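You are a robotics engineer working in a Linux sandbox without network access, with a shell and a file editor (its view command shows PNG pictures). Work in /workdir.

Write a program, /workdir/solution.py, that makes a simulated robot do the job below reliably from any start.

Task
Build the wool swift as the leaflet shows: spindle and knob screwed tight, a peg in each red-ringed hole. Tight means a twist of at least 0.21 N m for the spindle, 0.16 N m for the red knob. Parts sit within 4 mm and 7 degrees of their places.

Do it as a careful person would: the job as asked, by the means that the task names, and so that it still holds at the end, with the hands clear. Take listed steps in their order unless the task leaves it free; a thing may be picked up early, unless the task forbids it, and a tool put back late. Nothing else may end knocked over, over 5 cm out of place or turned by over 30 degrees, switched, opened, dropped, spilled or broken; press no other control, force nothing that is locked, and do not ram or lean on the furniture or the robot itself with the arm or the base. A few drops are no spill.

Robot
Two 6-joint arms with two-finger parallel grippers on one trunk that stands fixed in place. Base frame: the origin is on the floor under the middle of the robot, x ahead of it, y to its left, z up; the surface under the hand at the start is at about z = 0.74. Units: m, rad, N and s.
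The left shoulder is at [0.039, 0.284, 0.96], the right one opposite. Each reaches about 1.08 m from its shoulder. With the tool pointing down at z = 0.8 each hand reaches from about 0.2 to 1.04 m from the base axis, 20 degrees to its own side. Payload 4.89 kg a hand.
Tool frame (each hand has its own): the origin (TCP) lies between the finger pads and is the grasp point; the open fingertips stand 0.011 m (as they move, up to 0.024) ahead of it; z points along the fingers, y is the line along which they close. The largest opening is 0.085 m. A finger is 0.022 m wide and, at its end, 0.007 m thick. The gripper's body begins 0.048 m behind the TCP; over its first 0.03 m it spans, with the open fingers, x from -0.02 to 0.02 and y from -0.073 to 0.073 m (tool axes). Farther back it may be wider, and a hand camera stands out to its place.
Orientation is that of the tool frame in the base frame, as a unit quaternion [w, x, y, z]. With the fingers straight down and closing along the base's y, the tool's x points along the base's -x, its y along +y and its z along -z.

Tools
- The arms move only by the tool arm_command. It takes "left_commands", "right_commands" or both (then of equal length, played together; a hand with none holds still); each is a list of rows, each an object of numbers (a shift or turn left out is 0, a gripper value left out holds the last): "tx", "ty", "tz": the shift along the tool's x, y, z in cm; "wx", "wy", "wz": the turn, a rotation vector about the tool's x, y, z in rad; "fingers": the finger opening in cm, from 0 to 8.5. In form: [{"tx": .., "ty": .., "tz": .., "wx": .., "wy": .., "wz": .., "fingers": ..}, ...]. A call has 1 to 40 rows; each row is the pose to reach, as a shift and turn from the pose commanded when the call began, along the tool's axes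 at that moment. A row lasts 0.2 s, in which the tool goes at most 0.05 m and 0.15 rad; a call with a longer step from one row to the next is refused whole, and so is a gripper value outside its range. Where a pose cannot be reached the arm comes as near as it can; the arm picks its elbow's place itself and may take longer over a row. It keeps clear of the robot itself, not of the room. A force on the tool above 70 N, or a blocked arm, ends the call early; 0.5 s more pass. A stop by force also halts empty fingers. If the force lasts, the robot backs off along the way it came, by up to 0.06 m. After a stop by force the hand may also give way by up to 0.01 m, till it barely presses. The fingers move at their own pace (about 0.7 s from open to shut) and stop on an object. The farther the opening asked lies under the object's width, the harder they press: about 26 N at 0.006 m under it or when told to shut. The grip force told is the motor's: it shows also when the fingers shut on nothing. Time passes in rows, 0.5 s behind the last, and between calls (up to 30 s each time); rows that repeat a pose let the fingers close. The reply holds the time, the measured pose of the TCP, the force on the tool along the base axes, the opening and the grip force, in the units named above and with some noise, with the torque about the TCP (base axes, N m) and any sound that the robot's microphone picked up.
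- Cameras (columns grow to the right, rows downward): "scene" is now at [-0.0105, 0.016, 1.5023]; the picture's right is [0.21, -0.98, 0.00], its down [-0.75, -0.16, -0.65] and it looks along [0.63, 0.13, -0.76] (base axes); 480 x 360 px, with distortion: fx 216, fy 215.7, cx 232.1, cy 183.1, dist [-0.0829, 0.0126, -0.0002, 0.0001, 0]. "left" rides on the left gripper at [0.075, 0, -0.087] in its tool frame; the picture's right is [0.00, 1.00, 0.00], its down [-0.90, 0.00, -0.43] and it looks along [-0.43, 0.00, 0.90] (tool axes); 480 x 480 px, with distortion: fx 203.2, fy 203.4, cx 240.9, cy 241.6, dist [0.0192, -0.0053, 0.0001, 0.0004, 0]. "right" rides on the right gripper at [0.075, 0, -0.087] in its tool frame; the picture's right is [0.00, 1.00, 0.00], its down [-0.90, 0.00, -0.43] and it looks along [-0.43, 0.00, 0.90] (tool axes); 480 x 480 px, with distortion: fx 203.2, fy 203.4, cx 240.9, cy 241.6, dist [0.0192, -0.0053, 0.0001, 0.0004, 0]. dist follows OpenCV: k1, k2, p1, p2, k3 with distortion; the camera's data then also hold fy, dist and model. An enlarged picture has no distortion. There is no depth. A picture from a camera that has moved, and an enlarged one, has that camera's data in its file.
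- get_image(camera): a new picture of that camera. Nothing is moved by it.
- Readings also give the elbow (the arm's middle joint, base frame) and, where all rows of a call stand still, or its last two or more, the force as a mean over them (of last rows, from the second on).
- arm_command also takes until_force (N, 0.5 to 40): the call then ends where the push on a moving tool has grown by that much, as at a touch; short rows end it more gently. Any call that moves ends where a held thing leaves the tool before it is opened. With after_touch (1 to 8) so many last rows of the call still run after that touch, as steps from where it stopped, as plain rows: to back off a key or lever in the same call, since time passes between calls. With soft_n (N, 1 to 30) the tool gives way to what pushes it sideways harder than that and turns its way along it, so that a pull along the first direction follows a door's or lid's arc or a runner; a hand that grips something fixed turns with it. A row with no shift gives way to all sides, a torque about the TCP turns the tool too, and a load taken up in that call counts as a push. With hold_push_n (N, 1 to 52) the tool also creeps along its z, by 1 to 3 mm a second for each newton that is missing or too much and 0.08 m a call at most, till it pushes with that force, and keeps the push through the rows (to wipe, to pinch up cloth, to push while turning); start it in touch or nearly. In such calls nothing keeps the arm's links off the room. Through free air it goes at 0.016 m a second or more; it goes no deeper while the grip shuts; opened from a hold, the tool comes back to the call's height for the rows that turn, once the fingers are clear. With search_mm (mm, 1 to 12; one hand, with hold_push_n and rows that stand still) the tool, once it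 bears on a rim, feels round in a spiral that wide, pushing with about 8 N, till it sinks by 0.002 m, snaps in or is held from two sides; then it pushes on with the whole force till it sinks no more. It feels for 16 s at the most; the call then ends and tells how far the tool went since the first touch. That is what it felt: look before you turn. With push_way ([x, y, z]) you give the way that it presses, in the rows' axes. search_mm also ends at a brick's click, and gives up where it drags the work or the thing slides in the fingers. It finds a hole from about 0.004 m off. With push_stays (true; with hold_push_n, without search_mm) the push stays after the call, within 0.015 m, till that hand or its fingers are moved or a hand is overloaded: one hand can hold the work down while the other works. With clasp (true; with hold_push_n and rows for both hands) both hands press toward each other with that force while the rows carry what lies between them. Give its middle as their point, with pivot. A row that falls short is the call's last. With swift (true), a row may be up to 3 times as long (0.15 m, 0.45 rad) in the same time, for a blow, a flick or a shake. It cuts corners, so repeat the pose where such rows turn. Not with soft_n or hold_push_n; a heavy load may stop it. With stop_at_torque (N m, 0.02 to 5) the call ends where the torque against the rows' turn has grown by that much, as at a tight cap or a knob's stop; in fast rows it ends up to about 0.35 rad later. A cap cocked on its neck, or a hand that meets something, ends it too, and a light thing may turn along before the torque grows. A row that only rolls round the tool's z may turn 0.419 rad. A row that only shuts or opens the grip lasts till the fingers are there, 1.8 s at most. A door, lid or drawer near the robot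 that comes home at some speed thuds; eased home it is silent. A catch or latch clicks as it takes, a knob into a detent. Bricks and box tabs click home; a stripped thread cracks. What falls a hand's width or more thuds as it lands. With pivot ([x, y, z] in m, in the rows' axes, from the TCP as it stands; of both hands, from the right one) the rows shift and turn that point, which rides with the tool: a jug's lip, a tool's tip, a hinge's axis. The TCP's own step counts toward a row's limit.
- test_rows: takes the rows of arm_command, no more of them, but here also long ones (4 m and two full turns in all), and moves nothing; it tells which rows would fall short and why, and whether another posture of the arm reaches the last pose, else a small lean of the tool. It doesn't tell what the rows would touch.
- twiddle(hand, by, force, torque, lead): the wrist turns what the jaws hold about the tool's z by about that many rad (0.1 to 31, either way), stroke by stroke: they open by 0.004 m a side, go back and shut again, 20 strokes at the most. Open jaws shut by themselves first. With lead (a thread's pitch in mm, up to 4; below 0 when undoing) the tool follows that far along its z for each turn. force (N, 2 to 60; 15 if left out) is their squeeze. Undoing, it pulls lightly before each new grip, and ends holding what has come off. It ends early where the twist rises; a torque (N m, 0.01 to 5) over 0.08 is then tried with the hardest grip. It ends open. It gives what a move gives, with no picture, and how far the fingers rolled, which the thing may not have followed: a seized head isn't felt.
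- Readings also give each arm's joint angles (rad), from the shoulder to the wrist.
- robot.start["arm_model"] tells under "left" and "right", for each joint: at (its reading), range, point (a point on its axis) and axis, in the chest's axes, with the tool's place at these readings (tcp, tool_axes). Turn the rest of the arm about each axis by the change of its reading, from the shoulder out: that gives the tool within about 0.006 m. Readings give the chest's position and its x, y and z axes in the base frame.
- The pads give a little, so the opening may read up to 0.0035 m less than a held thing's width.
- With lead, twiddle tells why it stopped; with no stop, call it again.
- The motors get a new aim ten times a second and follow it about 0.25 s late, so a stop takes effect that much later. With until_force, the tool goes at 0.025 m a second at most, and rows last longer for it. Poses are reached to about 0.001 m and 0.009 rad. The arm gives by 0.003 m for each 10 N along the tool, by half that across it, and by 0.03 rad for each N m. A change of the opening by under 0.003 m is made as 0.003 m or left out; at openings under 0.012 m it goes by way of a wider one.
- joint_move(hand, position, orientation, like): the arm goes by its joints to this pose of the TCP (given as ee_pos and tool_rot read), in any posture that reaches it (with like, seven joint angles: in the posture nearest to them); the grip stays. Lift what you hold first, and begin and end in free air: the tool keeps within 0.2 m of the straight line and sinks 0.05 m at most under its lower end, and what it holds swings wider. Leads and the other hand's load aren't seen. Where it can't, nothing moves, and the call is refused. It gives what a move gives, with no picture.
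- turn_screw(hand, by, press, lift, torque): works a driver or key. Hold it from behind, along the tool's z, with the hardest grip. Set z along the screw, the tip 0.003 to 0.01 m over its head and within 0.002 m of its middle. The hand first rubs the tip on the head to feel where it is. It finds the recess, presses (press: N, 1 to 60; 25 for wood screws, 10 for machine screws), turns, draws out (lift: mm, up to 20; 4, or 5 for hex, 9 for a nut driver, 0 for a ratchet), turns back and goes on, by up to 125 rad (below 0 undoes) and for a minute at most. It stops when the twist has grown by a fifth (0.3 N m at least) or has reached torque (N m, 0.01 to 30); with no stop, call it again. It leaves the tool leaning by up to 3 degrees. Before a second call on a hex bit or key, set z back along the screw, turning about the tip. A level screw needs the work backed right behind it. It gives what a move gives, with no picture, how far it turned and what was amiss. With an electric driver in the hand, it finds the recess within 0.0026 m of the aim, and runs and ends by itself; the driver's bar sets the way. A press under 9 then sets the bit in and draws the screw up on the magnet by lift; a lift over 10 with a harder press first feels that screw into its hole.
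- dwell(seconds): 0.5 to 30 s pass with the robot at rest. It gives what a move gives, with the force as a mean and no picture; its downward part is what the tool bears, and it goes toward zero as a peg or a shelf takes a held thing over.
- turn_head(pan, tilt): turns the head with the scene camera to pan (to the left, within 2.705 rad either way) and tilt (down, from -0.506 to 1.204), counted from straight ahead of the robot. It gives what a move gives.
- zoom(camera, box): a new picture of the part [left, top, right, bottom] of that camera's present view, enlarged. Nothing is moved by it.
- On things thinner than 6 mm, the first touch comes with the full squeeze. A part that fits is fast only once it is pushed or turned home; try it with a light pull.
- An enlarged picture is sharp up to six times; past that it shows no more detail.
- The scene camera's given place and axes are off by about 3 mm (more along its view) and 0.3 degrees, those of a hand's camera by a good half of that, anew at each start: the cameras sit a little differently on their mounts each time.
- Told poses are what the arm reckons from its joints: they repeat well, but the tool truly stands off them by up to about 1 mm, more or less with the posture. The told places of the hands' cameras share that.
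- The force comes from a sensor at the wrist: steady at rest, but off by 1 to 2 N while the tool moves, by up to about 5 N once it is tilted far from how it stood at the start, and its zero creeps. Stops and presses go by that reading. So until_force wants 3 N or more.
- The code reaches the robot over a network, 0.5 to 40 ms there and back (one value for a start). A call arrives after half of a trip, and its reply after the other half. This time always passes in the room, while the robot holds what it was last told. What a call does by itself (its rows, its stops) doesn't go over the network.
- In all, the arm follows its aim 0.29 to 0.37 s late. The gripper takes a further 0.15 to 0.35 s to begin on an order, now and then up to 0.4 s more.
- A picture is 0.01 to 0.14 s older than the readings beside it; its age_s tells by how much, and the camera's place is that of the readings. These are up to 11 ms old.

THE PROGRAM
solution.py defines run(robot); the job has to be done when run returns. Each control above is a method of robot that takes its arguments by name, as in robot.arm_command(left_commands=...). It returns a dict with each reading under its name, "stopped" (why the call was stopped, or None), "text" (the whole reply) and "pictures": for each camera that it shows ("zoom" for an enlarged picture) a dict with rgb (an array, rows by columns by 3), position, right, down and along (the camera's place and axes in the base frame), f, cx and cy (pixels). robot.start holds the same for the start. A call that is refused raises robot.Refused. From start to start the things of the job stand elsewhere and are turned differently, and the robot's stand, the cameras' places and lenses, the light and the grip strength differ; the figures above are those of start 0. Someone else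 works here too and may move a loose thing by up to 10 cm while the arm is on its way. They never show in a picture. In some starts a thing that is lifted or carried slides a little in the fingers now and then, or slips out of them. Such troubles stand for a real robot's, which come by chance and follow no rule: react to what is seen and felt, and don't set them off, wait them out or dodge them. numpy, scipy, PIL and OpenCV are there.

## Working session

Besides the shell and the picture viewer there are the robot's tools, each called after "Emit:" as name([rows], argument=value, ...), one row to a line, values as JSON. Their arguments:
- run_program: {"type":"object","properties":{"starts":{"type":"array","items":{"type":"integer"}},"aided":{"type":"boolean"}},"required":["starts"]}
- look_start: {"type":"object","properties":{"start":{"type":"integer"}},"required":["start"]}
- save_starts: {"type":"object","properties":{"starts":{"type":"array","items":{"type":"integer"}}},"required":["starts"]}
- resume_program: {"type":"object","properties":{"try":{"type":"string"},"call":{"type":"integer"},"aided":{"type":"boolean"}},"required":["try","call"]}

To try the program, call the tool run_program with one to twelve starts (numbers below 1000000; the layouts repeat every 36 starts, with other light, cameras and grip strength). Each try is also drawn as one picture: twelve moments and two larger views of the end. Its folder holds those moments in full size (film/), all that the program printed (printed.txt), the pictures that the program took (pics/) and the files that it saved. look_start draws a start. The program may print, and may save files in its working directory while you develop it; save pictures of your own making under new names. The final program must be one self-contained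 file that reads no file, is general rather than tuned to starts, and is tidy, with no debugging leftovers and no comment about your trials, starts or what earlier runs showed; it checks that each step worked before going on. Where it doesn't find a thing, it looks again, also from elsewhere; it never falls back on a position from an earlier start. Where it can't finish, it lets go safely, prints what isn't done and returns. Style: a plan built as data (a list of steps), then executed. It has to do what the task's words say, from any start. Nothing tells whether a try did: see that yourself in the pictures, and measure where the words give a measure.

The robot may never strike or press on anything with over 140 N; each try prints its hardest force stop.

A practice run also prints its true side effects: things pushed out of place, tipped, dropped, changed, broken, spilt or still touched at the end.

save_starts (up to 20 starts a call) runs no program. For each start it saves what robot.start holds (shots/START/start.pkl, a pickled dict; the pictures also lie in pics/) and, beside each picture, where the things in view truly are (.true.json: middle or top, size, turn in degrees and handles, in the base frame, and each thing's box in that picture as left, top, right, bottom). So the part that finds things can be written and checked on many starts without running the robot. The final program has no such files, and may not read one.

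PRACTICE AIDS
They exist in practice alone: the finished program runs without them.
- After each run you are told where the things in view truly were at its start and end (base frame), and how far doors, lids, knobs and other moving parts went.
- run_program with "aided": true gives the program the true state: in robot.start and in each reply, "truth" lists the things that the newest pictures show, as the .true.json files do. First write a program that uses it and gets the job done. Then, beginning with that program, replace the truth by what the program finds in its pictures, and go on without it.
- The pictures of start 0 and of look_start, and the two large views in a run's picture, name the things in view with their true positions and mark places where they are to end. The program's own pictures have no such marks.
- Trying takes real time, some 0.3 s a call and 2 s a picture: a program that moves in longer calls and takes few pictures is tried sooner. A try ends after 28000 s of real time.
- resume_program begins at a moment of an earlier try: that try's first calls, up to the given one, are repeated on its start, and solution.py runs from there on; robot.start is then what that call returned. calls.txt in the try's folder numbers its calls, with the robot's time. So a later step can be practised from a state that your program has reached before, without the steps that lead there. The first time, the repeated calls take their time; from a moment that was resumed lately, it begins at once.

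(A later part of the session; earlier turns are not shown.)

```bash
cd /workdir && cat src/*.py > solution.py && wc -l solution.py src/*.py && python3 dev/lint.py | grep -v "unused local"; ls; ls dev | head -100
```

```text
  2193 solution.py
   204 src/a_geometry.py
   246 src/b_models.py
   195 src/c_vision.py
   184 src/d_search.py
   248 src/e_arm.py
   256 src/f_bench.py
   231 src/g_grips.py
   187 src/h_moves.py
   377 src/i_builder.py
    65 src/j_plan.py
  4386 total
unknown attributes ['Refused', 'start', 'x']
long lines 0 of 2193
dev
pics
runs
shots
solution.py
src
start0
a.png
b.png
benches.pkl
c.png
dbg.py
drop.py
e1.py
e10.py
e2.py
e3.py
e4.py
e5.py
e6.py
e7.py
e8.py
e9.py
ed.py
ends.py
fake.py
lay.py
lay2.py
lg.sh
lint.py
ls.sh
m1.py
m10.py
m11.py
m12.py
m13.py
m14.py
m15.py
m2.py
m3.py
m4.py
m5.py
m6.py
m7.py
m8.py
m9.py
mk.sh
mkstate.py
mont.py
n1.py
n10.py
n2.py
n3.py
n4.py
n5.py
n6.py
n7.py
n8.py
n9.py
o1.py
o2.py
o3.py
o4.py
o5.py
off.py
p1.py
p2.py
p3.py
p4.py
pecks.py
q1.py
q2.py
q3.py
q4.py
q5.py
q6.py
q7.py
q8.py
resume.sh
solution_v1.py
solution_v2.py
solution_v3a.py
start4.py
strip.py
sub.py
t_28.py
t_lean.py
t_lean2.py
t_lean3.py
t_mc.py
t_mc2.py
t_meet.py
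t_peg.py
t_peg2.py
t_peg3.py
t_peg4.py
t_rank.py
t_site.py
t_site2.py
t_sp.py
t_spot.py
t_spot2.py
t_spot3.py
t_spot4.py
trace.py
vis.py
x.sh
```

```bash
cd /workdir && cat src/j_plan.py
```

```text
# ---------------------------------------------------------------- the plan

@dataclass(eq=False)
class Step:
    """What is to be done, by which skill, and whether it may change places with the like steps after it."""
    words: str
    skill: object
    arguments: tuple = ()
    in_any_order: bool = False


def fitting(words, name, seat, in_any_order=False):
    return Step(words, Builder.fit, (name, seat), in_any_order)


BASE = ("upper foot", "spindle")
CROSS = ("dark arm", "spindle")
SPINDLE_SEAT = Seat("upper foot", (0, 0, 20), 0, 13.5, 7.5, ("lower foot",))
ARM_SEAT = Seat("lower foot", (0, 0, 67), 45, 40, 0, BASE)
KNOB_SEAT = Seat("pale arm", (0, 0, 32), 0, 3.7, 7.7, CROSS)
SPINDLE_SCREWING = Screwing(Hold(30, 8, 12), Hold(1.5, 32, 12), -6, 0.21)
KNOB_SCREWING = Screwing(KNOB.holds[0], KNOB.holds[0], -12.5, 0.16)
PLAN = [
    Step("find the parts", Builder.survey),
    Step("lay the lower foot, notch up", Builder.found, ("lower foot",)),
    Step("check the cameras", Builder.calibrate, ("lower foot",)),
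    fitting("lay the upper foot across it", "upper foot", Seat("lower foot", (0, 0, 0), 90, 13)),
    fitting("stand the spindle in the feet", "spindle", SPINDLE_SEAT),
    Step("screw the spindle tight", Builder.screw, ("spindle", SPINDLE_SEAT, SPINDLE_SCREWING)),
    fitting("slide on the wooden spacer", "spacer", Seat("lower foot", (0, 0, 38), 0, 71, 0, BASE)),
    fitting("slide on the bearing ring", "bearing ring", Seat("lower foot", (0, 0, 53.5), 0, 49, 0, BASE)),
    fitting("slide on the dark arm, notch up", "dark arm", ARM_SEAT),
    fitting("lay the pale arm across it", "pale arm", Seat("dark arm", (0, 0, 0), 90, 31, 0, ("spindle",))),
    fitting("slide on the brass collar", "collar", Seat("pale arm", (0, 0, 13.5), 0, 22, 0, CROSS)),
    fitting("set the red knob on the spindle", "knob", KNOB_SEAT),
    Step("keep the arms off the feet's ends", Builder.align, (ARM_SEAT,)),
    Step("screw the knob tight", Builder.screw, ("knob", KNOB_SEAT, KNOB_SCREWING)),
    Step("set the arms between the feet", Builder.align, (ARM_SEAT,)),
    fitting("put in peg 1", "peg 1", Seat("dark arm", (RED_RING, 0, 9), 0, 15), in_any_order=True),
    fitting("put in peg 2", "peg 2", Seat("dark arm", (-RED_RING, 0, 9), 0, 15), in_any_order=True),
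    fitting("put in peg 3", "peg 3", Seat("pale arm", (RED_RING, 0, 9), 0, 15), in_any_order=True),
    fitting("put in peg 4", "peg 4", Seat("pale arm", (-RED_RING, 0, 9), 0, 15), in_any_order=True),
    Step("check the arms' angle", Builder.align, (ARM_SEAT,)),
    Step("move the hands clear", Builder.withdraw),
]
TRIES = 7


def run(robot):
    """Carries out the plan. After a trouble the hands are freed and the step is tried again, if need be later."""
    builder, steps, failures = Builder(robot), list(PLAN), dict.fromkeys(PLAN, 0)
    while steps:
        step = steps[0]
        if succeeds(step.skill, builder, *step.arguments):
            print(f"Done: {steps.pop(0).words}.")
            continue
        failures[step] += 1
        if not builder.recover() or failures[step] == TRIES:
            succeeds(builder.withdraw)
            print(f"Not done: {'; '.join(each.words for each in steps)}.")
            return
        if step.in_any_order and failures[step] > 1:
            steps.insert(sum(each.in_any_order for each in steps) - 1, steps.pop(0))
```

```bash
cd /workdir && cat src/f_bench.py src/g_grips.py
```

```text
# ---------------------------------------------------------------- what stands where

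@dataclass(eq=False)
class Part:
    name: str
    kind: Kind
    pose: np.ndarray = None
    built: bool = False
    lost_at: np.ndarray = None

    def solids(self):
        return [solid.moved(self.pose) for solid in self.kind.shape.solids]

    def skin(self):
        return carry(self.pose, self.kind.shape.skin)

    def lose(self, last_pose):
        self.pose, self.lost_at = None, last_pose


ON_TABLE = {"parts board": BOARD, "lower foot": FOOT_BELOW, "upper foot": FOOT_ABOVE, "dark arm": ARM_BELOW,
            "pale arm": ARM_ABOVE, "leaflet": LEAFLET, "spindle": SPINDLE}
# The board's kit, with the place of each part's origin on the board in mm.
ON_BOARD = {"spacer": (SPACER, (32, -45, 23)), "bearing ring": (BEARING, (-30, -75, 16.5)),
            "collar": (COLLAR, (32, -125, 16.5)), "knob": (KNOB, (35, 20, 24.5)),
            "peg 1": (PEG, (30, 80, 12)), "peg 2": (PEG, (-30, 80, 12)),
            "peg 3": (PEG, (30, 135, 12)), "peg 4": (PEG, (-30, 135, 12))}
TABLE_TOP = Solid(frame((0.8, 0.2, TABLE - 0.1)), np.array([0.6, 1.2, 0.1]))
SIGHTED = 0.35


def nearest_alike(part, pose):
    """Of the poses that look the same, the one turned least from the part's last."""
    if part.kind.period_at(pose) != np.pi:
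        return pose
    return max(pose, pose @ spin(Z * np.pi), key=lambda each: each[:3, 0] @ part.pose[:3, 0])


class Bench:
    """The things on the table as last seen, and the room between them."""

    def __init__(self):
        self.parts = {name: Part(name, kind) for name, kind in ON_TABLE.items()}
        self.parts.update({name: Part(name, kind) for name, (kind, _) in ON_BOARD.items()})
        self.edges = None

    def __getitem__(self, name):
        return self.parts[name]

    def solids(self, *but):
        return [solid for part in self.parts.values() if part.pose is not None and part not in but
                for solid in part.solids()]

    def skin(self, *but):
        return np.vstack([part.skin() for part in self.parts.values() if part.pose is not None and part not in but])

    def inland(self, points):
        """The least distance of the points from the table's edges."""
        front, right, left = self.edges
        return float(min(points[..., 0].min() - front, points[..., 1].min() - right, left - points[..., 1].max()))

    def top_near(self, pose, *but):
        """The height of the highest thing within a hand's width of a place."""
        points = np.vstack([self.skin(*but), np.r_[pose[:2, 3], TABLE]])
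        return float(points[np.linalg.norm(points[:, :2] - pose[:2, 3], axis=-1) < 0.045, 2].max())

    def is_under_arms(self, place):
        """Whether the swift has its arms, and they can hide a place or keep a hand from it."""
        bar = self["pale arm"]
        return bar.built and place[2] < bar.pose[2, 3] and gap_across(frame(place), bar.pose) < 0.3

    def may_rest(self, part, pose):
        """Whether a thing can be there: on the table, not inside another one, and the leaflet facing the robot."""
        middle, is_askew = carry(pose, part.kind.spots).mean(0), pose[0, 3] < 0.7 or pose[0, 0] < 0.85
        if self.inland(middle) < 8 * MM or (part.kind is LEAFLET and is_askew):
            return False
        placed, riding = Part(part.name, part.kind, pose), self.riding_on(part)
        others = [other for other in self.parts.values() if other.pose is not None and other not in riding]
        solids = self.solids(*riding)
        covered = np.mean(np.any([solid.distance(carry(pose, part.kind.spots)) < 1.5 * MM for solid in solids], 0))
        depths = [clearance(placed.skin(), solids)] + [clearance(other.skin(), placed.solids()) for other in others]
        return covered < 0.3 and min(depths) > -5 * MM

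    def riding_on(self, part):
        """A part and all that goes with it when it is moved."""
        if part.kind is BOARD and part.pose is not None:
            kit = [self[name] for name in ON_BOARD if self[name].pose is not None and not self[name].built]
            return [part] + [each for each in kit if clearance(each.skin(), part.solids()) < 2 * MM]
        return [other for other in self.parts.values() if other.built] if part.built else [part]

    def shift(self, part, moved):
        """Notes that a part has moved. When the swift's arms spin, its feet stay."""
        spins = part.built and part.kind in (ARM_BELOW, ARM_ABOVE)
        axis = self["spindle"].pose[:3, 3] if spins else None
        for other in self.riding_on(part):
            stays = spins and other.kind not in (ARM_BELOW, ARM_ABOVE, PEG)
            other.pose = (frame(carry(moved, axis) - axis) if stays else moved) @ other.pose

    def settled(self, part, pose):
        """The pose in which a thing rests on what is under it: on the lowest plane that lies above all of that."""
        own = carry(pose, part.kind.shape.skin)
        ground = frame((*own.mean(0)[:2], own[:, 2].min()), Z * lengthwise(pose))
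        half = np.abs(carry(inverse(ground), own)).max(0)[:2]
        under = carry(inverse(ground), self.skin(part))
        corners = [(*(half * signs), TABLE - ground[2, 3]) for signs in itertools.product((1, -1), repeat=2)]
        under = np.vstack([under[(np.abs(under[:, :2]) < half - MM).all(-1)], corners])
        plane = linprog((1, 0, 0), -np.c_[np.ones(len(under)), under[:, :2]], -under[:, 2], bounds=(None, None)).x
        return ground @ frame(Z * plane[0], swing(Z, unit(np.r_[-plane[1:], 1]))) @ inverse(ground) @ pose

    def grounded(self, part, pose, eye):
        """The pose, shifted along the line of sight until the thing just touches what is behind it."""
        solids, sight = self.solids(part) + [TABLE_TOP], unit(pose[:3, 3] - eye)
        shifted = [frame(sight * depth * MM) @ pose for depth in range(12, -13, -1)]
        return next((each for each in shifted if clearance(carry(each, part.kind.shape.skin), solids) > -MM), pose)

    def sightings_in_holes(self, pictures, part):
        """(merit, pose) pairs for a peg that has dropped into the mouth of a free hole, upright or leaning."""
        board, bars = self["parts board"], (self["dark arm"], self["pale arm"])
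        holes = [board.pose @ frame(np.array(place) * MM) for kind, place in ON_BOARD.values() if kind is PEG]
        holes += [bar.pose @ frame(np.array([x, 0, 9]) * MM) for bar in bars for x in (RED_RING, -RED_RING)]
        leans = [np.eye(4)] + [spin(axis * 25 * DEG) @ frame(Z * 10 * MM) for axis in level_directions(45)]
        others, twists = self.solids(part), twists_of(np.eye(4), (2, 2, 0), (9, 9, 0))
        for hole in holes:
            if clearance(carry(hole, PEG.spots[2:]), others) > 0:
                poses, mouth = [hole @ lean for lean in leans], hole[:3, 3]
                fits = [match(pictures, [(PEG.shape, pose)], others, mouth, twists, HEIGHT_PLAY) for pose in poses]
                found, pose = max(zip(fits, poses), key=lambda pair: pair[0].support)
                if found.support > MATCHED:
                    yield found.support, found.motion @ pose

    def sightings(self, pictures, part, rest, lift):
        """(merit, pose) pairs for a part that rests so on the table or, with a lift, on other things."""
        rest, is_lost = raised(rest, TABLE + lift), part.lost_at is not None
        others = self.solids(*self.riding_on(part)) if is_lost else []
        view = TopView(pictures, level_of(part.kind, rest), others)
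        if is_lost and not lift:
            view.blank(self.skin(*self.riding_on(part)))
        guesses = view.candidates(part.kind, rest)
        if lift:
            pairs = ((guess, self.settled(part, guess)) for guess in itertools.islice(guesses, 40))
            guesses = (pose for guess, pose in pairs if abs(pose[2, 3] - guess[2, 3]) < 14 * MM
                       and np.linalg.norm(turn_of(pose @ inverse(guess))) < 24 * DEG)
        guesses = (pose for pose in guesses if self.may_rest(part, pose))
        return [refit(pictures, part.kind, pose, 12 if lift else 6, others)
                for pose in itertools.islice(guesses, 8 if is_lost and not lift else 4)]

    def spot(self, pictures, part, lifts=(0,), near=None):
        """Poses at which the pictures may show a part, the most likely first."""
        found = [(merit, pose, 1.2 * bool(lift)) for lift, rest in itertools.product(lifts, part.kind.rests)
                 for merit, pose in self.sightings(pictures, part, rest, lift)]
        if part.kind is PEG:
            found += [(merit, pose, 0.6) for merit, pose in self.sightings_in_holes(pictures, part)]
        least = SIGHTED if near is None and part.kind is not LEAFLET else SIGHTED / 2
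        ranked = [(merit / (1 + oddness + (0 if near is None else gap(pose, near) / 0.4)), pose)
                  for merit, pose, oddness in found if merit > least]
        return [pose for _, pose in sorted(ranked, key=lambda each: -each[0])]

    def read_survey(self, pictures):
        """Notes the things that have not been seen yet. Tells the names of those still missing."""
        self.edges = self.edges or TopView(pictures, TABLE).table_edges()
        for name in ON_TABLE:
            part = self[name]
            if part.pose is None:
                part.pose = next(iter(self.spot(pictures, part)), None)
                if part.kind is BOARD and part.pose is not None:
                    self.stock_board(pictures)
        return [name for name in ON_TABLE if self[name].pose is None and name != "leaflet"]

    def review(self, pictures, but):
        """Notes the new place of each thing on the table that the pictures should show, but do not."""
        for part in (self[name] for name in ON_TABLE if name != "leaflet"):
            is_base = part.name == "lower foot"
            if part is but or part.pose is None or (part.built and not is_base):
                continue
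            spots = carry(part.pose, part.kind.spots)
            in_view = np.any([picture.shows(spots) for picture in pictures], 0).mean() > 0.6
            if in_view and refit(pictures, part.kind, part.pose, 6, self.solids(part))[0] < SIGHTED:
                near = [pose for pose in self.spot(pictures, part) if gap(pose, part.pose) < 0.15]
                if near:
                    self.shift(part, nearest_alike(part, near[0]) @ inverse(part.pose))

    def stock_board(self, pictures):
        """Expects the kit at its places on the board, whichever way round the board shows its colours."""
        def kit(board):
            return {name: board @ frame(np.array(place) * MM) for name, (_, place) in ON_BOARD.items()}
        board = self["parts board"]
        board.pose = max(board.pose, board.pose @ spin(Z * np.pi), key=lambda pose: sum(
            colour_share(pictures, self[name].kind, place) for name, place in kit(pose).items()))
        for name, pose in kit(board.pose).items():
            self[name].pose = pose

    def room(self, arm, pose, opening, solids):
        """The least distance from the arm at a tool pose to the solids and the table; negative if out of reach."""
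        posture = arm.posture(pose)
        if posture is None:
            return -1.0
        solids = solids + [TABLE_TOP]
        least = clearance(carry(pose, hand_skin(round(opening / MM))), solids)
        for (start, end), radius in zip(itertools.pairwise(posture.joints), (0.055, 0.06, 0.085)):
            least = min(least, clearance(np.linspace(start, end, 8), solids, radius + least) - radius)
        return least

    def squeeze(self, arm, tool, opening, solids):
        """How tight it is for the open hand to come down to a tool pose. The tips may end close above a top."""
        if self.room(arm, tool, opening, solids) < 0.5 * MM:
            return np.inf
        rooms = (self.room(arm, raised(tool, height * MM), opening, solids) for height in (9, 28, 50))
        return 2 * crowding(min(rooms), 2.5 * MM, 10 * MM)

    def choose_site(self, left, right):
        """A pose for the lower foot that leaves room for the whole swift, in reach of both hands."""
        lower, upper, pale = self["lower foot"], self["upper foot"], self["pale arm"]
        others = self.solids(lower, upper)
        tall = self.solids(*(self[name] for name in ON_TABLE if name != "leaflet"))
        foot = FOOT_BELOW.shape.skin[::7]
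        cross = np.vstack([foot, carry(spin(Z * np.pi / 2), foot)])
        spokes = [toward(angle) for angle in (45, 135, 225, 315)]
        swift = np.array([spoke * length + Z * 0.02 for spoke in spokes for length in np.linspace(0.05, 0.2, 8)])

        def judge(site):
            feet, arms = carry(site, cross), carry(site, swift)
            cost = crowding(self.inland(feet), 0.012, 0.035) + 3 * crowding(self.inland(arms), -0.1, 0.1)
            cost += crowding(clearance(feet, others, 0.06), 0.018, 0.06)
            cost += crowding(clearance(carry(site, foot), upper.solids(), 0.05), 0.018, 0.05)
            cost += crowding(clearance(arms, tall, 0.12), 0.06, 0.12)
            cost += crowding(np.linalg.norm((arms - pale.pose[:3, 3])[:, :2], axis=-1).min(), 0.08, 0.14)
            reaches = [(left, site[:3, 3])] + [(right, carry(site, spoke * RED_RING * MM)) for spoke in spokes]
            for arm, place in reaches if np.isfinite(cost) else ():
                posture = arm.posture(pointing(place + Z * 0.2, bearing(place - arm.base)))
                cost += crowding(posture.spare if posture else -1, 0.01, 0.08)
            return cost, site

        xs, ys = spread(self.edges[0] + 0.12, 0.72, 0.02), spread(-0.15, 0.45, 0.02)
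        places = itertools.product(xs, ys, range(0, 180, 15))
        options = [(np.hypot(x - 0.52, y - 0.12) / 0.12 + 0.1 * abs(np.cos(2 * yaw * DEG)),
                    frame((x, y, TABLE), Z * yaw * DEG) @ FOOT_BELOW.rests[0]) for x, y, yaw in places]
        site = cheapest(options, judge)[1]
        if site is None:
            raise Trouble("there is no room on the table to build the swift")
        return site

    def free_places(self, part, near, rests):
        """(cost, pose) pairs for setting a part down on the table: the nearest places that have room round them."""
        def cost(pose):
            points = carry(pose, part.kind.shape.skin[::3])
            return (gap_across(pose, near) / 0.15 + crowding(self.inland(points), 0.03, 0.08)
                    + crowding(clearance(points, others, 0.07), 0.025, 0.07))

        others = self.solids(part)
        grid = itertools.product(spread(self.edges[0] + 0.07, 0.8, 0.05), spread(-0.25, 0.6, 0.05), rests)
        poses = [frame((x, y, TABLE), Z * yaw) @ rest
                 for x, y, rest in grid for yaw in spread(0, part.kind.period_at(rest), 30 * DEG)[:-1]]
        places = ((cost(pose), pose) for pose in sorted(poses, key=lambda pose: gap_across(pose, near)))
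        return list(itertools.islice((place for place in places if np.isfinite(place[0])), 200))


# ---------------------------------------------------------------- choosing grips

TIP_GAP = 1.5 * MM
LEAD_OF_TIPS = 10 * MM
STROKE = 85 * DEG
DRAG = 30 * MM
FOOT_END = Hold(0, 45, 6)
ARM_SIDE = Hold(0, 36, 6)
TILTS = np.array([0, 12, -12, 24, -24, 36, -36, 46, -46, 53, -53]) * DEG


@dataclass
class Move:
    """One pick and place: the arm, its tool pose at the pick, the part's width there, the opening, and where to."""
    arm: Arm
    tool: np.ndarray
    width: float
    opening: float
    goal: np.ndarray
    is_last: bool = True


def tool_at(point, closing, tilt, hold, floor):
    """The tool pose that holds a point from above, tilted about the closing direction, with the tips above a floor."""
    fingers = carry(spin(closing * tilt), unit(closing * closing[2] - Z))
    sideways = np.cross(closing, fingers)
    spare = point[2] - floor - TIP_GAP - 11 * MM * abs(sideways[2])
    depth = min(hold.depth * MM, spare / -fingers[2])
    if depth < min(hold.depth * MM, 0):
        return None
    tool = frame(point + fingers * (depth - tip_reach(hold.width * MM)))
    tool[:3, :3] = np.stack([sideways, closing, fingers], -1)
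    return tool


def grips(kind, pose, holds=None, floor=None, tilts=TILTS):
    """(hold, tool pose) pairs for a part at this pose. A bar is held beside its middle, which the camera then sees."""
    floor = floor or max(carry(pose, kind.shape.skin)[:, 2].min(), TABLE)
    for hold in holds or kind.holds:
        if kind.is_round and abs(pose[2, 2]) > (0.99 if kind.has_tip else 0.9):
            closings = [] if hold.on_faces else level_directions()
        else:
            across = unit(np.cross(Z, pose[:3, 2])) if kind.is_round else pose[:3, 1]
            closings = [side * (pose[:3, 2] if hold.on_faces else across) for side in (1, -1)]
        for closing, tilt in itertools.product(closings, tilts):
            point = carry(pose, Z * hold.height * MM) + np.cross(closing, Z) * hold.aside * MM
            tool = tool_at(point, closing, tilt, hold, floor)
            if tool is not None:
                yield hold, tool


def shuts_freely(kind, pose, hold, tool):
    """Whether nothing but the pads meets the part when the fingers shut."""
    own = [solid.moved(pose) for solid in kind.shape.solids]
    return clearance(carry(tool, hand_skin(round(hold.width + 2))), own) > 0.3 * MM


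def touches(part, away):
    """Ways to draw a round part off with the shut fingertips: (cost, place of their leading edge, lean, stroke).
    They rake it from behind or, pressed onto its top, drag it if it stands and roll it if it lies."""
    stands, heights = is_upright(part.pose), part.skin()[:, 2]
    if not part.kind.is_round or (stands and part.kind.has_tip):
        return
    for hold, lean in itertools.product(part.kind.holds[:2], np.array([0, 15, 28, 38, 46, 53]) * DEG):
        radius, middle = hold.width / 2 * MM, carry(part.pose, Z * hold.height * MM)
        crest = np.r_[middle[:2], heights.max()] if stands else middle + Z * radius
        drop = crest[2] - heights.min() - 7 * MM
        yield 0, crest - away * (radius + 4 * MM + drop * np.tan(lean)) - Z * drop, lean, DRAG
        for lead in spread(0, radius - 3 * MM, 2 * MM) if stands else spread(4, 17, 1.5) * MM if not lean else ():
            yield 1 + lead / 4 / MM, crest + away * lead, lean, DRAG if stands else 2 * (20 * MM - lead)


def alike(kind, pose):
    """The poses in which a part fills the same place."""
    return [pose @ spin(Z * angle * DEG) for angle in range(0, 360, 15 if kind.is_round else 180)]


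class Planner:
    """Finds the arm and the grip that can take a part to a goal."""

    def __init__(self, bench, arms):
        self.bench, self.arms = bench, arms

    def best_goal(self, arm, part, tool_in_part, opening, goals):
        """The cost and the goal at which a grip is easiest to let go of."""
        others = self.bench.solids(part)
        tools = [(goal @ tool_in_part, goal) for goal in goals]
        options = [(arm.strain(tool), (tool, goal)) for tool, goal in tools]
        return cheapest(options, lambda option: (self.bench.squeeze(arm, option[0], opening, others), option[1]), 6)

    def direct(self, part, pose, goals):
        """The cost and the move that takes a part from a pose to a goal in one go."""
        others = self.bench.solids(part)

        def judge(option):
            arm, hold, tool, opening = option
            if not shuts_freely(part.kind, pose, hold, tool):
                return np.inf, None
            cost = self.bench.squeeze(arm, tool, opening, others)
            if np.isinf(cost):
                return cost, None
            further, goal = self.best_goal(arm, part, inverse(pose) @ tool, opening, goals)
            return cost + further, Move(arm, tool, hold.width * MM, opening, goal)

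        options = []
        for (hold, tool), arm in itertools.product(grips(part.kind, pose), self.arms):
            hides_tip = part.kind.has_tip and tool[:3, 0] @ pose[:3, 2] > 0.3
            lean = min(angle_between((goal @ inverse(pose) @ tool)[:3, 2], -Z) for goal in goals[:2])
            if lean < MOST_LEAN and not hides_tip:
                cost = hold.cost + arm.strain(tool) + 0.1 * angle_between(tool[:3, 0], arm.pose[:3, 0])
                for gape, extra in ((16, 0), (9, 0.8)):
                    options.append((cost + extra, (arm, hold, tool, (hold.width + gape) * MM)))
        return cheapest(options, judge, 14)

    def onto_table(self, part, near, rests, onward):
        """The move that sets a part down near a pose, where and how the onward cost from there is low.
        Leaning fingers may reach the table a little before the part does."""
        def judge(place):
            cost = onward(place)
            if np.isinf(cost):
                return cost, None
            goals = [raised(goal, LEAD_OF_TIPS) for goal in self.same_rest(part, place)]
            further, move = self.direct(part, part.pose, goals)
            return cost + further, move

        if self.direct(part, part.pose, [part.pose])[1] is None:
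            return None
        move = cheapest(self.bench.free_places(part, near, rests), judge, 6)[1]
        return move and replace(move, goal=raised(move.goal, -LEAD_OF_TIPS), is_last=False)

    @staticmethod
    def same_rest(part, place):
        """The goals that leave a part resting at this place. One that already lies so keeps its side up."""
        if part.kind.is_round and not is_upright(place) and not is_upright(part.pose):
            return [frame(place[:3, 3], Z * (bearing(place[:3, 2]) - bearing(part.pose[:3, 2])))
                    @ frame(-part.pose[:3, 3]) @ part.pose]
        return alike(part.kind, place)

    def plan(self, part, goals):
        """The next move that brings a part toward a goal, or None. A toppled ring or knob is first stood up."""
        kind, halfway = part.kind, frame((part.pose[:3, 3] + goals[0][:3, 3]) / 2)
        if kind.is_round and not kind.has_tip and part.pose[2, 2] < 0.7:
            return self.onto_table(part, halfway, [kind.rests[1 if is_upright(part.pose) else 0]], lambda place: 0.0)
        return (self.direct(part, part.pose, goals)[1]
                or self.onto_table(part, halfway, kind.rests, lambda place: self.direct(part, place, goals)[0]))

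    def release_at(self, arm, pose):
        """The cost and the goal for letting the held part go at a pose, or at one that fills the same place."""
        return self.best_goal(arm, arm.held, inverse(arm.grasp), arm.open_to, alike(arm.held.kind, pose))

    def aside(self, arm):
        """A free place on the table where the held part can be set down with the present grip."""
        places = self.bench.free_places(arm.held, arm.load, arm.held.kind.rests)
        goal = cheapest(places, functools.partial(self.release_at, arm), 6)[1]
        if goal is None:
            raise Trouble(f"there is no room to set the {arm.held.name} down")
        return goal

    def dragging(self, part):
        """The arm, its tool pose with the shut tips behind a round part or on it, and the stroke that frees it."""
        others, skin, across = self.bench.solids(part), part.skin(), unit(np.cross(Z, part.pose[:3, 2]))
        column, options = np.vstack([skin, skin + Z * 0.06]), []
        for away in level_directions() if is_upright(part.pose) else (across, -across):
            if clearance(skin + away * DRAG / 3, others) < min(clearance(skin, others), MM):
                continue
            tightness = -clearance(column + away * DRAG, others) / (5 * MM)
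            for (cost, edge, lean, length), arm, side in itertools.product(touches(part, away), self.arms, (1, -1)):
                upright = pointing(Z * tip_reach(0) - away * 11 * MM, bearing(side * away))
                tool = frame(edge, np.cross(Z, away) * lean) @ upright
                options.append((tightness + cost + arm.strain(tool), (arm, tool, away * length)))

        def judge(option):
            arm, tool, stroke = option
            poses = (tool, frame(stroke) @ tool, raised(tool, 0.02))
            return 0.0 if all(self.bench.room(arm, pose, 0, others) > 1.5 * MM for pose in poses) else np.inf, option

        choice = cheapest(options, judge)[1]
        if choice is None:
            raise Trouble(f"there is no room to take the {part.name}")
        return choice

    def steadying(self, arm, feet):
        """A tool pose on the end of a foot that leans away and leaves the room over the spindle to the other hand."""
        solids = self.bench.solids() + [drum(110, 120, 400).moved(feet[0].pose)]
        options = []
        for foot, side, flip, tilt in itertools.product(feet, (1, -1), (1, -1), (28, 38, 48)):
            outward = side * foot.pose[:3, 0]
            end = foot.pose[:3, 3] + outward * 0.105
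            tool = tool_at(end, flip * np.cross(Z, outward), flip * tilt * DEG, FOOT_END, TABLE)
            options.append((arm.strain(tool) + 3 * (1 - outward[1] * arm.outward), tool))
        tool = cheapest(options, lambda tool: (self.bench.squeeze(arm, tool, FOOT_END.opening, solids), tool))[1]
        if tool is None:
            raise Trouble("there is no room to hold the feet")
        return tool

    def turning(self, arm, part, hold, underside, tilts, others):
        """A tool pose on an upright part from which the hand can turn it clockwise by a stroke."""
        def judge(tool):
            if not shuts_freely(part.kind, part.pose, hold, tool):
                return np.inf, None
            return max(self.bench.squeeze(arm, pose, hold.opening, others) for pose in swept(tool)), tool

        def swept(tool):
            return [turned_about(tool, part.pose[:3, 3], -Z * angle) for angle in np.linspace(0, STROKE, 4)]

        away = unit(arm.base * (0, 1, 0))
        options = [(max(map(arm.strain, swept(tool))) + 2 * swept(tool)[1][:3, 2] @ away, tool)
                   for _, tool in grips(part.kind, part.pose, [hold], part.pose[2, 3] + underside * MM, tilts)]
        tool = cheapest(options, judge, 10)[1]
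        if tool is None:
            raise Trouble(f"there is no room to turn the {part.name}")
        return tool

    def swinging(self, bars, angles):
        """The arm, its tool pose on one of the swift's arms, and one of the angles by which they are free to turn."""
        centre, solids, options = bars[0].pose[:3, 3], self.bench.solids(), []
        loose = self.bench.solids(*self.bench.riding_on(bars[0]))
        for angle in angles:
            sweep = [carry(turned_about(bar.pose, centre, Z * turn), bar.kind.shape.skin)
                     for bar in bars for turn in spread(0, angle, 3 * DEG)[1:]]
            cost = abs(angle) + crowding(clearance(np.vstack(sweep), loose), 2 * MM, 15 * MM)
            for arm, bar, side, flip in itertools.product(self.arms, bars, (1, -1), (1, -1)):
                tool = tool_at(carry(bar.pose, X * side * 0.088), flip * bar.pose[:3, 1], 0, ARM_SIDE, TABLE)
                strain = arm.strain(tool) + arm.strain(turned_about(tool, centre, Z * angle))
                options.append((cost + strain, (arm, tool, angle)))
        choice = cheapest(options, lambda each: (self.bench.squeeze(*each[:2], ARM_SIDE.opening, solids), each))[1]
        if choice is None:
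            raise Trouble("there is no room to turn the arms")
        return choice
```

```bash
cd /workdir && cat src/i_builder.py
```

```text
# ---------------------------------------------------------------- handling the parts

@dataclass
class Seat:
    """Where a part belongs, in mm and degrees: on which part and where in its frame, how far it sinks
    from the first touch, how far it is then screwed down, and which further parts show the place."""
    on: str
    place: tuple
    yaw: float = 0.0
    depth: float = 0.0
    thread: float = 0.0
    marks: tuple = ()


@dataclass
class Screwing:
    """How a part is screwed down: where it is held to spin it and to tighten it, how high its underside
    is on its axis in mm, and the twist in N m that makes it tight."""
    spin_hold: Hold
    tight_hold: Hold
    underside: float
    twist: float


LEAD = 1.25
TWIST_MARGIN = 0.17
PECKS = MM * np.array([1.2 * toward(angle) for angle in (0, 120, 240, 60, 180, 300)]
                      + [2.2 * toward(angle) for angle in range(30, 1100, 108)])


class Handler(Mover):
    """Picks parts up, puts them in place and turns them."""

    def __init__(self, robot):
        super().__init__(robot)
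        self.planner = Planner(self.bench, self.arms)

    def take(self, part, goals):
        """Finds a part and picks it up. Tells the move that the grip was chosen for.
        If it is nowhere to be seen, the swift's arms are turned to show what they hid."""
        for _ in self.whereabouts(part):
            if succeeds(self.approach, part, goals):
                move = self.planner.plan(part, goals()) or self.dislodge(part, goals)
                if self.grip(part, move):
                    return move
        if self.bench.is_under_arms(np.r_[part.lost_at[:2, 3], TABLE]):
            self.swing(lengthwise(self.bench["dark arm"].pose) + 45 * DEG)
        raise Trouble(f"the {part.name} was not found")

    def approach(self, part, goals, reach=8):
        """Brings a hand over a part, turned to take it if there is a grip, and notes exactly where the part is."""
        move = self.planner.plan(part, goals())
        if move:
            self.travel(move.arm, raised(move.tool, 0.05), move.opening)
        if not self.sees(move.arm if move else self.hover(part.pose), part, reach):
            raise Trouble(f"the {part.name} is not seen where it was expected")

    def dislodge(self, part, goals):
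        """Makes room round a part until it can be taken. Tells the move."""
        remedies = [self.uncover, self.drag] if self.bench.is_under_arms(part.pose[:3, 3]) else [self.drag]
        for remedy in remedies * 4:
            remedy(part)
            self.approach(part, goals, 12)
            move = self.planner.plan(part, goals())
            if move:
                return move
        raise Trouble(f"the {part.name} does not come clear")

    def uncover(self, part):
        """Turns the swift's arms so that a part on the table lies midway between two of them."""
        middle = carry(part.pose, part.kind.spots).mean(0)
        self.swing(bearing(middle - self.bench["spindle"].pose[:3, 3]) + 45 * DEG)

    def drag(self, part):
        """Draws a part a little way toward the open, with the shut fingertips."""
        arm, tool, stroke = self.planner.dragging(part)
        self.travel(arm, raised(tool, 0.02), fingers=0)
        touched = arm.feel(raised(tool, -5 * MM), step=2 * MM)
        pressed = raised(arm.aim, -1.5 * MM * touched)
        arm.play([pressed, *arm.leg(pressed, frame(stroke) @ pressed, 2 * MM)])
        arm.move(raised(arm.aim, 0.02), step=4 * MM)
        part.pose = frame(stroke * 0.7) @ part.pose

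    def swing(self, heading, period=90 * DEG, slack=6 * DEG):
        """Turns the swift's arms until the dark one has a bearing, or one that is whole periods from it."""
        bars = [self.bench["dark arm"], self.bench["pale arm"]]
        for _ in range(4):
            self.find_seat(self.hover(bars[0].pose), Seat("dark arm", (0, 0, 0), marks=("pale arm",)))
            centre, error = bars[0].pose[:3, 3], wrapped(heading - lengthwise(bars[0].pose), period)
            if abs(error) < slack:
                return
            arm, tool, angle = self.planner.swinging(bars, (error, error - np.copysign(period, error)))
            self.travel(arm, raised(tool, 0.035), ARM_SIDE.opening)
            self.clasp(arm, tool, ARM_SIDE, "swift's arm")
            arm.play([turned_about(tool, centre, Z * turn) for turn in spread(0, angle, 1.5 * DEG)])
            self.bench.shift(bars[0], turned_about(np.eye(4), centre, Z * angle))
            self.let_go(arm)
        raise Trouble("the arms do not stay at their angle")

    def grip(self, part, move):
        """Comes down on a part, shuts the fingers and lifts it. Tells whether it was still there."""
        arm, planned = move.arm, inverse(move.tool) @ part.pose
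        self.travel(arm, raised(move.tool, 0.03), move.opening)
        blocked = arm.feel(move.tool, step=4 * MM) and gap(arm.pose, move.tool) > 3 * MM
        if blocked or not self.sees(arm, part, 4):
            arm.move(raised(move.tool, 0.05))
            return False
        arm.shut_on(move.width, part.name)
        offset = (inverse(arm.pose) @ part.pose - planned)[:3, 3]
        arm.held, arm.grasp = part, frame(offset * (1, 0, 1)) @ planned
        arm.move(raised(arm.aim, 0.035), step=0.008)
        arm.check_load()
        return True

    def fetch(self, part, goals):
        """Picks a part up with a grip that suits its goal, setting it down and taking it anew if need be."""
        for _ in range(4):
            move = self.take(part, goals)
            if move.is_last:
                return move
            self.lay(move.arm, move.goal)
        raise Trouble(f"no good grip on the {part.name} was found")

    def lay(self, arm, goal):
        """Sets the held part down on the table."""
        self.travel(arm, raised(goal, 0.03) @ inverse(arm.grasp))
        self.check_grasp(arm, self.close_up(arm, goal[:3, 3], 0.07))
        arm.feel(raised(goal, 0.012) @ inverse(arm.grasp), raised(goal, -0.012) @ inverse(arm.grasp))
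        arm.check_load()
        if arm.load[2, 3] - goal[2, 3] > LEAD_OF_TIPS + 2 * MM:
            raise Trouble(f"something is in the way of the {arm.held.name}")
        arm.held.pose = raised(arm.load, goal[2, 3] - arm.load[2, 3])
        self.let_go(arm)

    def let_go(self, arm):
        """Opens the fingers and rises until they are clear of the part and of the spindle."""
        arm.release()
        if arm is self.holder:
            self.holder = None
        arm.move(arm.within_reach(raised(arm.aim, max(self.bench.top_near(arm.pose) + 0.05 - arm.pose[2, 3], 0.03))),
                 step=0.015)

    def seat_pose(self, seat, height=0.0):
        """The pose of a part in its seat, or so many mm above it."""
        return self.bench[seat.on].pose @ frame(np.array(seat.place) * MM + Z * height * MM, Z * seat.yaw * DEG)

    def find_seat(self, arm, seat, cover=()):
        """Looks at a seat that some solids may cover, and notes exactly where it is. Tells the picture."""
        marks = [self.bench[name] for name in (seat.on, *seat.marks)]
        centre = marks[0].pose[:3, 3]
        picture = self.close_up(arm, np.r_[self.seat_pose(seat)[:2, 3], centre[2]], 0.065)
        if arm.held:
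            self.check_grasp(arm, picture)
        if not self.track(picture, marks, centre, ((4, 2), (4, 20), (12, 12)), cover):
            raise Trouble(f"the {seat.on} is not where it was")
        return picture

    def insert(self, arm, seat, goal):
        """Lowers the held part into its seat, turned as the goal is, and looks again if it does not go in."""
        def tool(height):
            return self.seat_pose(seat, seat.thread + height) @ turn @ inverse(arm.grasp)

        turn = inverse(self.seat_pose(seat, seat.thread)) @ goal
        self.travel(arm, tool(seat.depth + 14))
        for _ in range(3):
            self.find_seat(arm, seat)
            if gap(arm.pose, tool(seat.depth + 14)) > 6 * MM:
                self.travel(arm, tool(seat.depth + 14))
                self.find_seat(arm, seat)
            arm.settle(tool(seat.depth + 5))
            if self.lower(arm, tool(0), min(2.5, seat.depth / 2) * MM):
                return
            arm.move(tool(seat.depth + 14), step=0.005)
        raise Trouble(f"the {arm.held.name} does not go in")

    def lower(self, arm, goal, slack):
        """Lowers the hand to a goal, coaxing its part on wherever it catches. Tells whether it got down."""
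        beside, caught_at, tries = np.zeros(3), np.inf, None
        while beside is not None:
            arm.feel(frame(beside - Z * 3 * MM) @ goal, step=2 * MM)
            arm.check_load()
            height = arm.pose[2, 3] - goal[2, 3]
            if height < slack:
                return True
            if height < caught_at - 1.5 * MM:
                caught_at, tries = height, self.coax(arm, raised(goal, height), beside)
            beside = next(tries, None)
        return False

    @staticmethod
    def coax(arm, caught, beside):
        """Tries to free a part from a rim, and yields where to press next. A tip is lifted and set down close by.
        A bore is rubbed along a star with a light push, so that it passes over the middle of its shaft."""
        if arm.held.kind.has_tip:
            for peck in beside + PECKS:
                arm.play([frame(peck + Z * 2 * MM) @ caught] * 2)
                yield peck
            return
        for radius, first in ((1.2, 0), (2.2, 0), (1.6, 22)):
            star = [toward(first + 135 * tip) * radius * MM for tip in range(9)] + [beside]
            arm.play([frame(point - Z * 1.2 * MM) @ caught for point in star for _ in range(2)])
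            yield beside

    def confirm(self, arm, part, seat):
        """Looks whether a part is in its seat, and counts it as built if so."""
        seated = Part(part.name, part.kind, self.seat_pose(seat, seat.thread))
        picture = self.find_seat(arm, seat, seated.solids())
        goal = seated.pose = self.seat_pose(seat, seat.thread)
        if not self.track(picture, [seated], goal[:3, 3], ((4,),)) or gap(seated.pose, goal) > 2.5 * MM:
            raise Trouble(f"the {part.name} does not sit in its place")
        part.pose, part.built = goal, True

    def clasp(self, arm, tool, hold, name):
        """Comes down on a part that stays where it is, and shuts the fingers."""
        arm.settle(raised(tool, 0.03))
        if arm.feel(tool, step=3 * MM) and gap(arm.pose, tool) > 3 * MM:
            raise Trouble(f"the {arm.side} hand met something on its way to the {name}")
        arm.rest_moment = arm.moment(self.bench["lower foot"].pose[:3, 3])
        arm.shut_on(hold.width * MM, name)

    def steady(self):
        """The left hand takes the end of a foot, so that the swift cannot turn along."""
        arm, feet = self.left, [self.bench["lower foot"], self.bench["upper foot"]]
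        self.travel(arm, raised(self.planner.steadying(arm, feet), 0.05), FOOT_END.opening)
        if not self.track(self.close_up(arm, feet[0].pose[:3, 3], 0.11), feet, feet[0].pose[:3, 3], enough=0.4):
            raise Trouble("the feet are not where they were")
        tool = self.planner.steadying(arm, feet)
        self.travel(arm, raised(tool, 0.035))
        self.holder = arm
        self.clasp(arm, tool, FOOT_END, "foot")

    def clasp_to_turn(self, part, seat, hold, underside, tilts):
        """The right hand takes a screwed part."""
        arm, planned_at = self.right, part.pose[:3, 3]
        tool = self.planner.turning(arm, part, hold, underside, tilts, self.obstacles(arm, part))
        self.travel(arm, raised(tool, self.bench.top_near(part.pose) + 0.04 - tool[2, 3]), hold.opening)
        self.find_seat(arm, seat)
        self.clasp(arm, frame(part.pose[:3, 3] - planned_at) @ tool, hold, part.name)

    def spin_down(self, part, seat):
        """Spins a part in the right hand's fingers with a light grip, until the twist rises or it should be down.
        Tells whether it is about down."""
        seated = self.seat_pose(seat)[2, 3]
        turns = max((part.pose[2, 3] - seated) / (LEAD * MM) + 0.5, 1.5)
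        while turns > 0.05:
            reply = self.link.call("twiddle", hand="right", by=min(turns * 2 * np.pi, 30.0), force=15, lead=LEAD)
            self.right.lose_aim()
            rolled = reply.get("fingers rolled", 0.0) / (2 * np.pi)
            turns -= rolled
            part.pose = raised(part.pose, -min(rolled * LEAD * MM, part.pose[2, 3] - seated))
            if reply["stopped"] or rolled < 0.02:
                break
        return part.pose[2, 3] - seated < 1.5 * MM

    def tighten(self, part, twist):
        """Turns the gripped part in small steps until it resists with well over the twist, or the stroke ends.
        Tells whether it took the twist."""
        arm, centre = self.right, part.pose[:3, 3]
        start, felt, taken = arm.aim, 0.0, 0.0
        for angle in spread(0, STROKE, 3 * DEG)[1:]:
            arm.play([turned_about(start, centre, -Z * angle)])
            before, felt = felt, arm.moment(centre) - arm.rest_moment
            taken = max(taken, min(before, felt))
            if taken > twist + TWIST_MARGIN:
                break
        return taken > twist + TWIST_MARGIN / 3

    def lay_aside(self, arm):
        """Sets the held part down at a free place; a peg goes back into its hole in the board."""
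        part = arm.held
        part.pose = arm.load
        rise = self.bench.top_near(part.pose, part) + 0.015 - part.skin()[:, 2].min()
        arm.move(raised(arm.aim, max(rise, 0.01)), step=0.006)
        if part.kind is not PEG:
            return self.lay(arm, self.planner.aside(arm))
        seat = Seat("parts board", ON_BOARD[part.name][1], 0, 15)
        goal = self.planner.release_at(arm, self.seat_pose(seat))[1]
        if goal is None:
            raise Trouble(f"there is no room to put the {part.name} back")
        self.insert(arm, seat, goal)
        self.let_go(arm)

    def free(self, arm):
        """Empties a hand. Its part is laid aside or, failing that, lowered gently onto what is under it."""
        part = arm.held
        if part and arm.is_loaded and succeeds(self.lay_aside, arm):
            return
        if arm.held:
            if arm.is_loaded:
                arm.feel(raised(arm.aim, TABLE - 0.01 - carry(arm.load, part.kind.shape.skin)[:, 2].min()))
            part.lose(arm.load)
        self.let_go(arm)

    def recover(self):
        """Frees both hands after a trouble, and looks where the swift now stands. Tells whether they are free."""
        for arm in sorted((self.right, self.left), key=lambda each: each.held is None):
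            any(succeeds(self.free, arm) for _ in range(2))
        are_free = not any(arm.open_to for arm in self.arms)
        if are_free and self.bench["lower foot"].built:
            succeeds(self.find_swift)
        return are_free


class Builder(Handler):
    """The skills that the plan's steps call."""

    def survey(self):
        pictures = []
        for views in SURVEYS:
            pictures += self.overview(views)
            missing = self.bench.read_survey(pictures)
            if not missing:
                return
        raise Trouble(f"not found: {', '.join(missing)}")

    def found(self, name):
        """Lays the first part at a site with room for the whole swift."""
        part = self.bench[name]
        site = self.bench.choose_site(self.left, self.right)
        move = self.fetch(part, lambda: alike(part.kind, site))
        self.lay(move.arm, move.goal)
        if not self.sees(move.arm, part):
            raise Trouble(f"the {name} does not lie where it was put")
        part.built = True

    def calibrate(self, name):
        """Finds how each hand's camera sits, from views of one part with the wrist rolled differently."""
        part = self.bench[name]
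        for arm in sorted(self.arms, key=lambda each: gap(each.pose, part.pose)):
            above = arm.overhead(part.pose[:3, 3] + Z * 0.085)
            pictures = []
            for roll in (-135, -45, 45, 135):
                self.travel(arm, above @ spin(Z * roll * DEG), fingers=85 * MM)
                pictures.append(self.close_up(arm, part.pose[:3, 3], 0.11))
            arm.correction = mount_correction(pictures, part.kind.shape, part.pose, self.bench.solids(part))
        if not self.sees(arm, part):
            raise Trouble(f"the {name} is not where it was")

    def fit(self, name, seat):
        """Puts a part in its seat, and checks that it stays there."""
        part = self.bench[name]
        lost_there = part.pose is None and gap_across(part.lost_at, self.seat_pose(seat)) < 0.04
        if lost_there and succeeds(self.confirm, self.hover(self.seat_pose(seat)), part, seat):
            return
        move = self.fetch(part, lambda: alike(part.kind, self.seat_pose(seat, seat.thread)))
        self.insert(move.arm, seat, move.goal)
        self.let_go(move.arm)
        part.lose(part.pose)
        self.confirm(move.arm, part, seat)

    def screw(self, name, seat, how):
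        """Screws a part down and tightens it, while the other hand holds the feet."""
        part, is_tight = self.bench[name], False
        self.steady()
        for _ in range(4):
            self.clasp_to_turn(part, seat, how.spin_hold, how.underside, TILTS[:1])
            is_down = self.spin_down(part, seat)
            self.let_go(self.right)
            if is_down:
                tilts = TILTS[:1] if how.tight_hold is how.spin_hold else TILTS[:5]
                self.clasp_to_turn(part, seat, how.tight_hold, how.underside, tilts)
                is_tight = self.tighten(part, how.twist)
                self.let_go(self.right)
            if is_tight:
                part.pose = self.seat_pose(seat)
                return self.let_go(self.holder)
        raise Trouble(f"the {name} does not get tight")

    def align(self, seat):
        """Turns the swift's arms back to their angle over the feet, if they have spun."""
        self.swing(lengthwise(self.seat_pose(seat)), np.pi, 3 * DEG)

    def withdraw(self):
        for arm in self.arms:
            self.park(arm)
```

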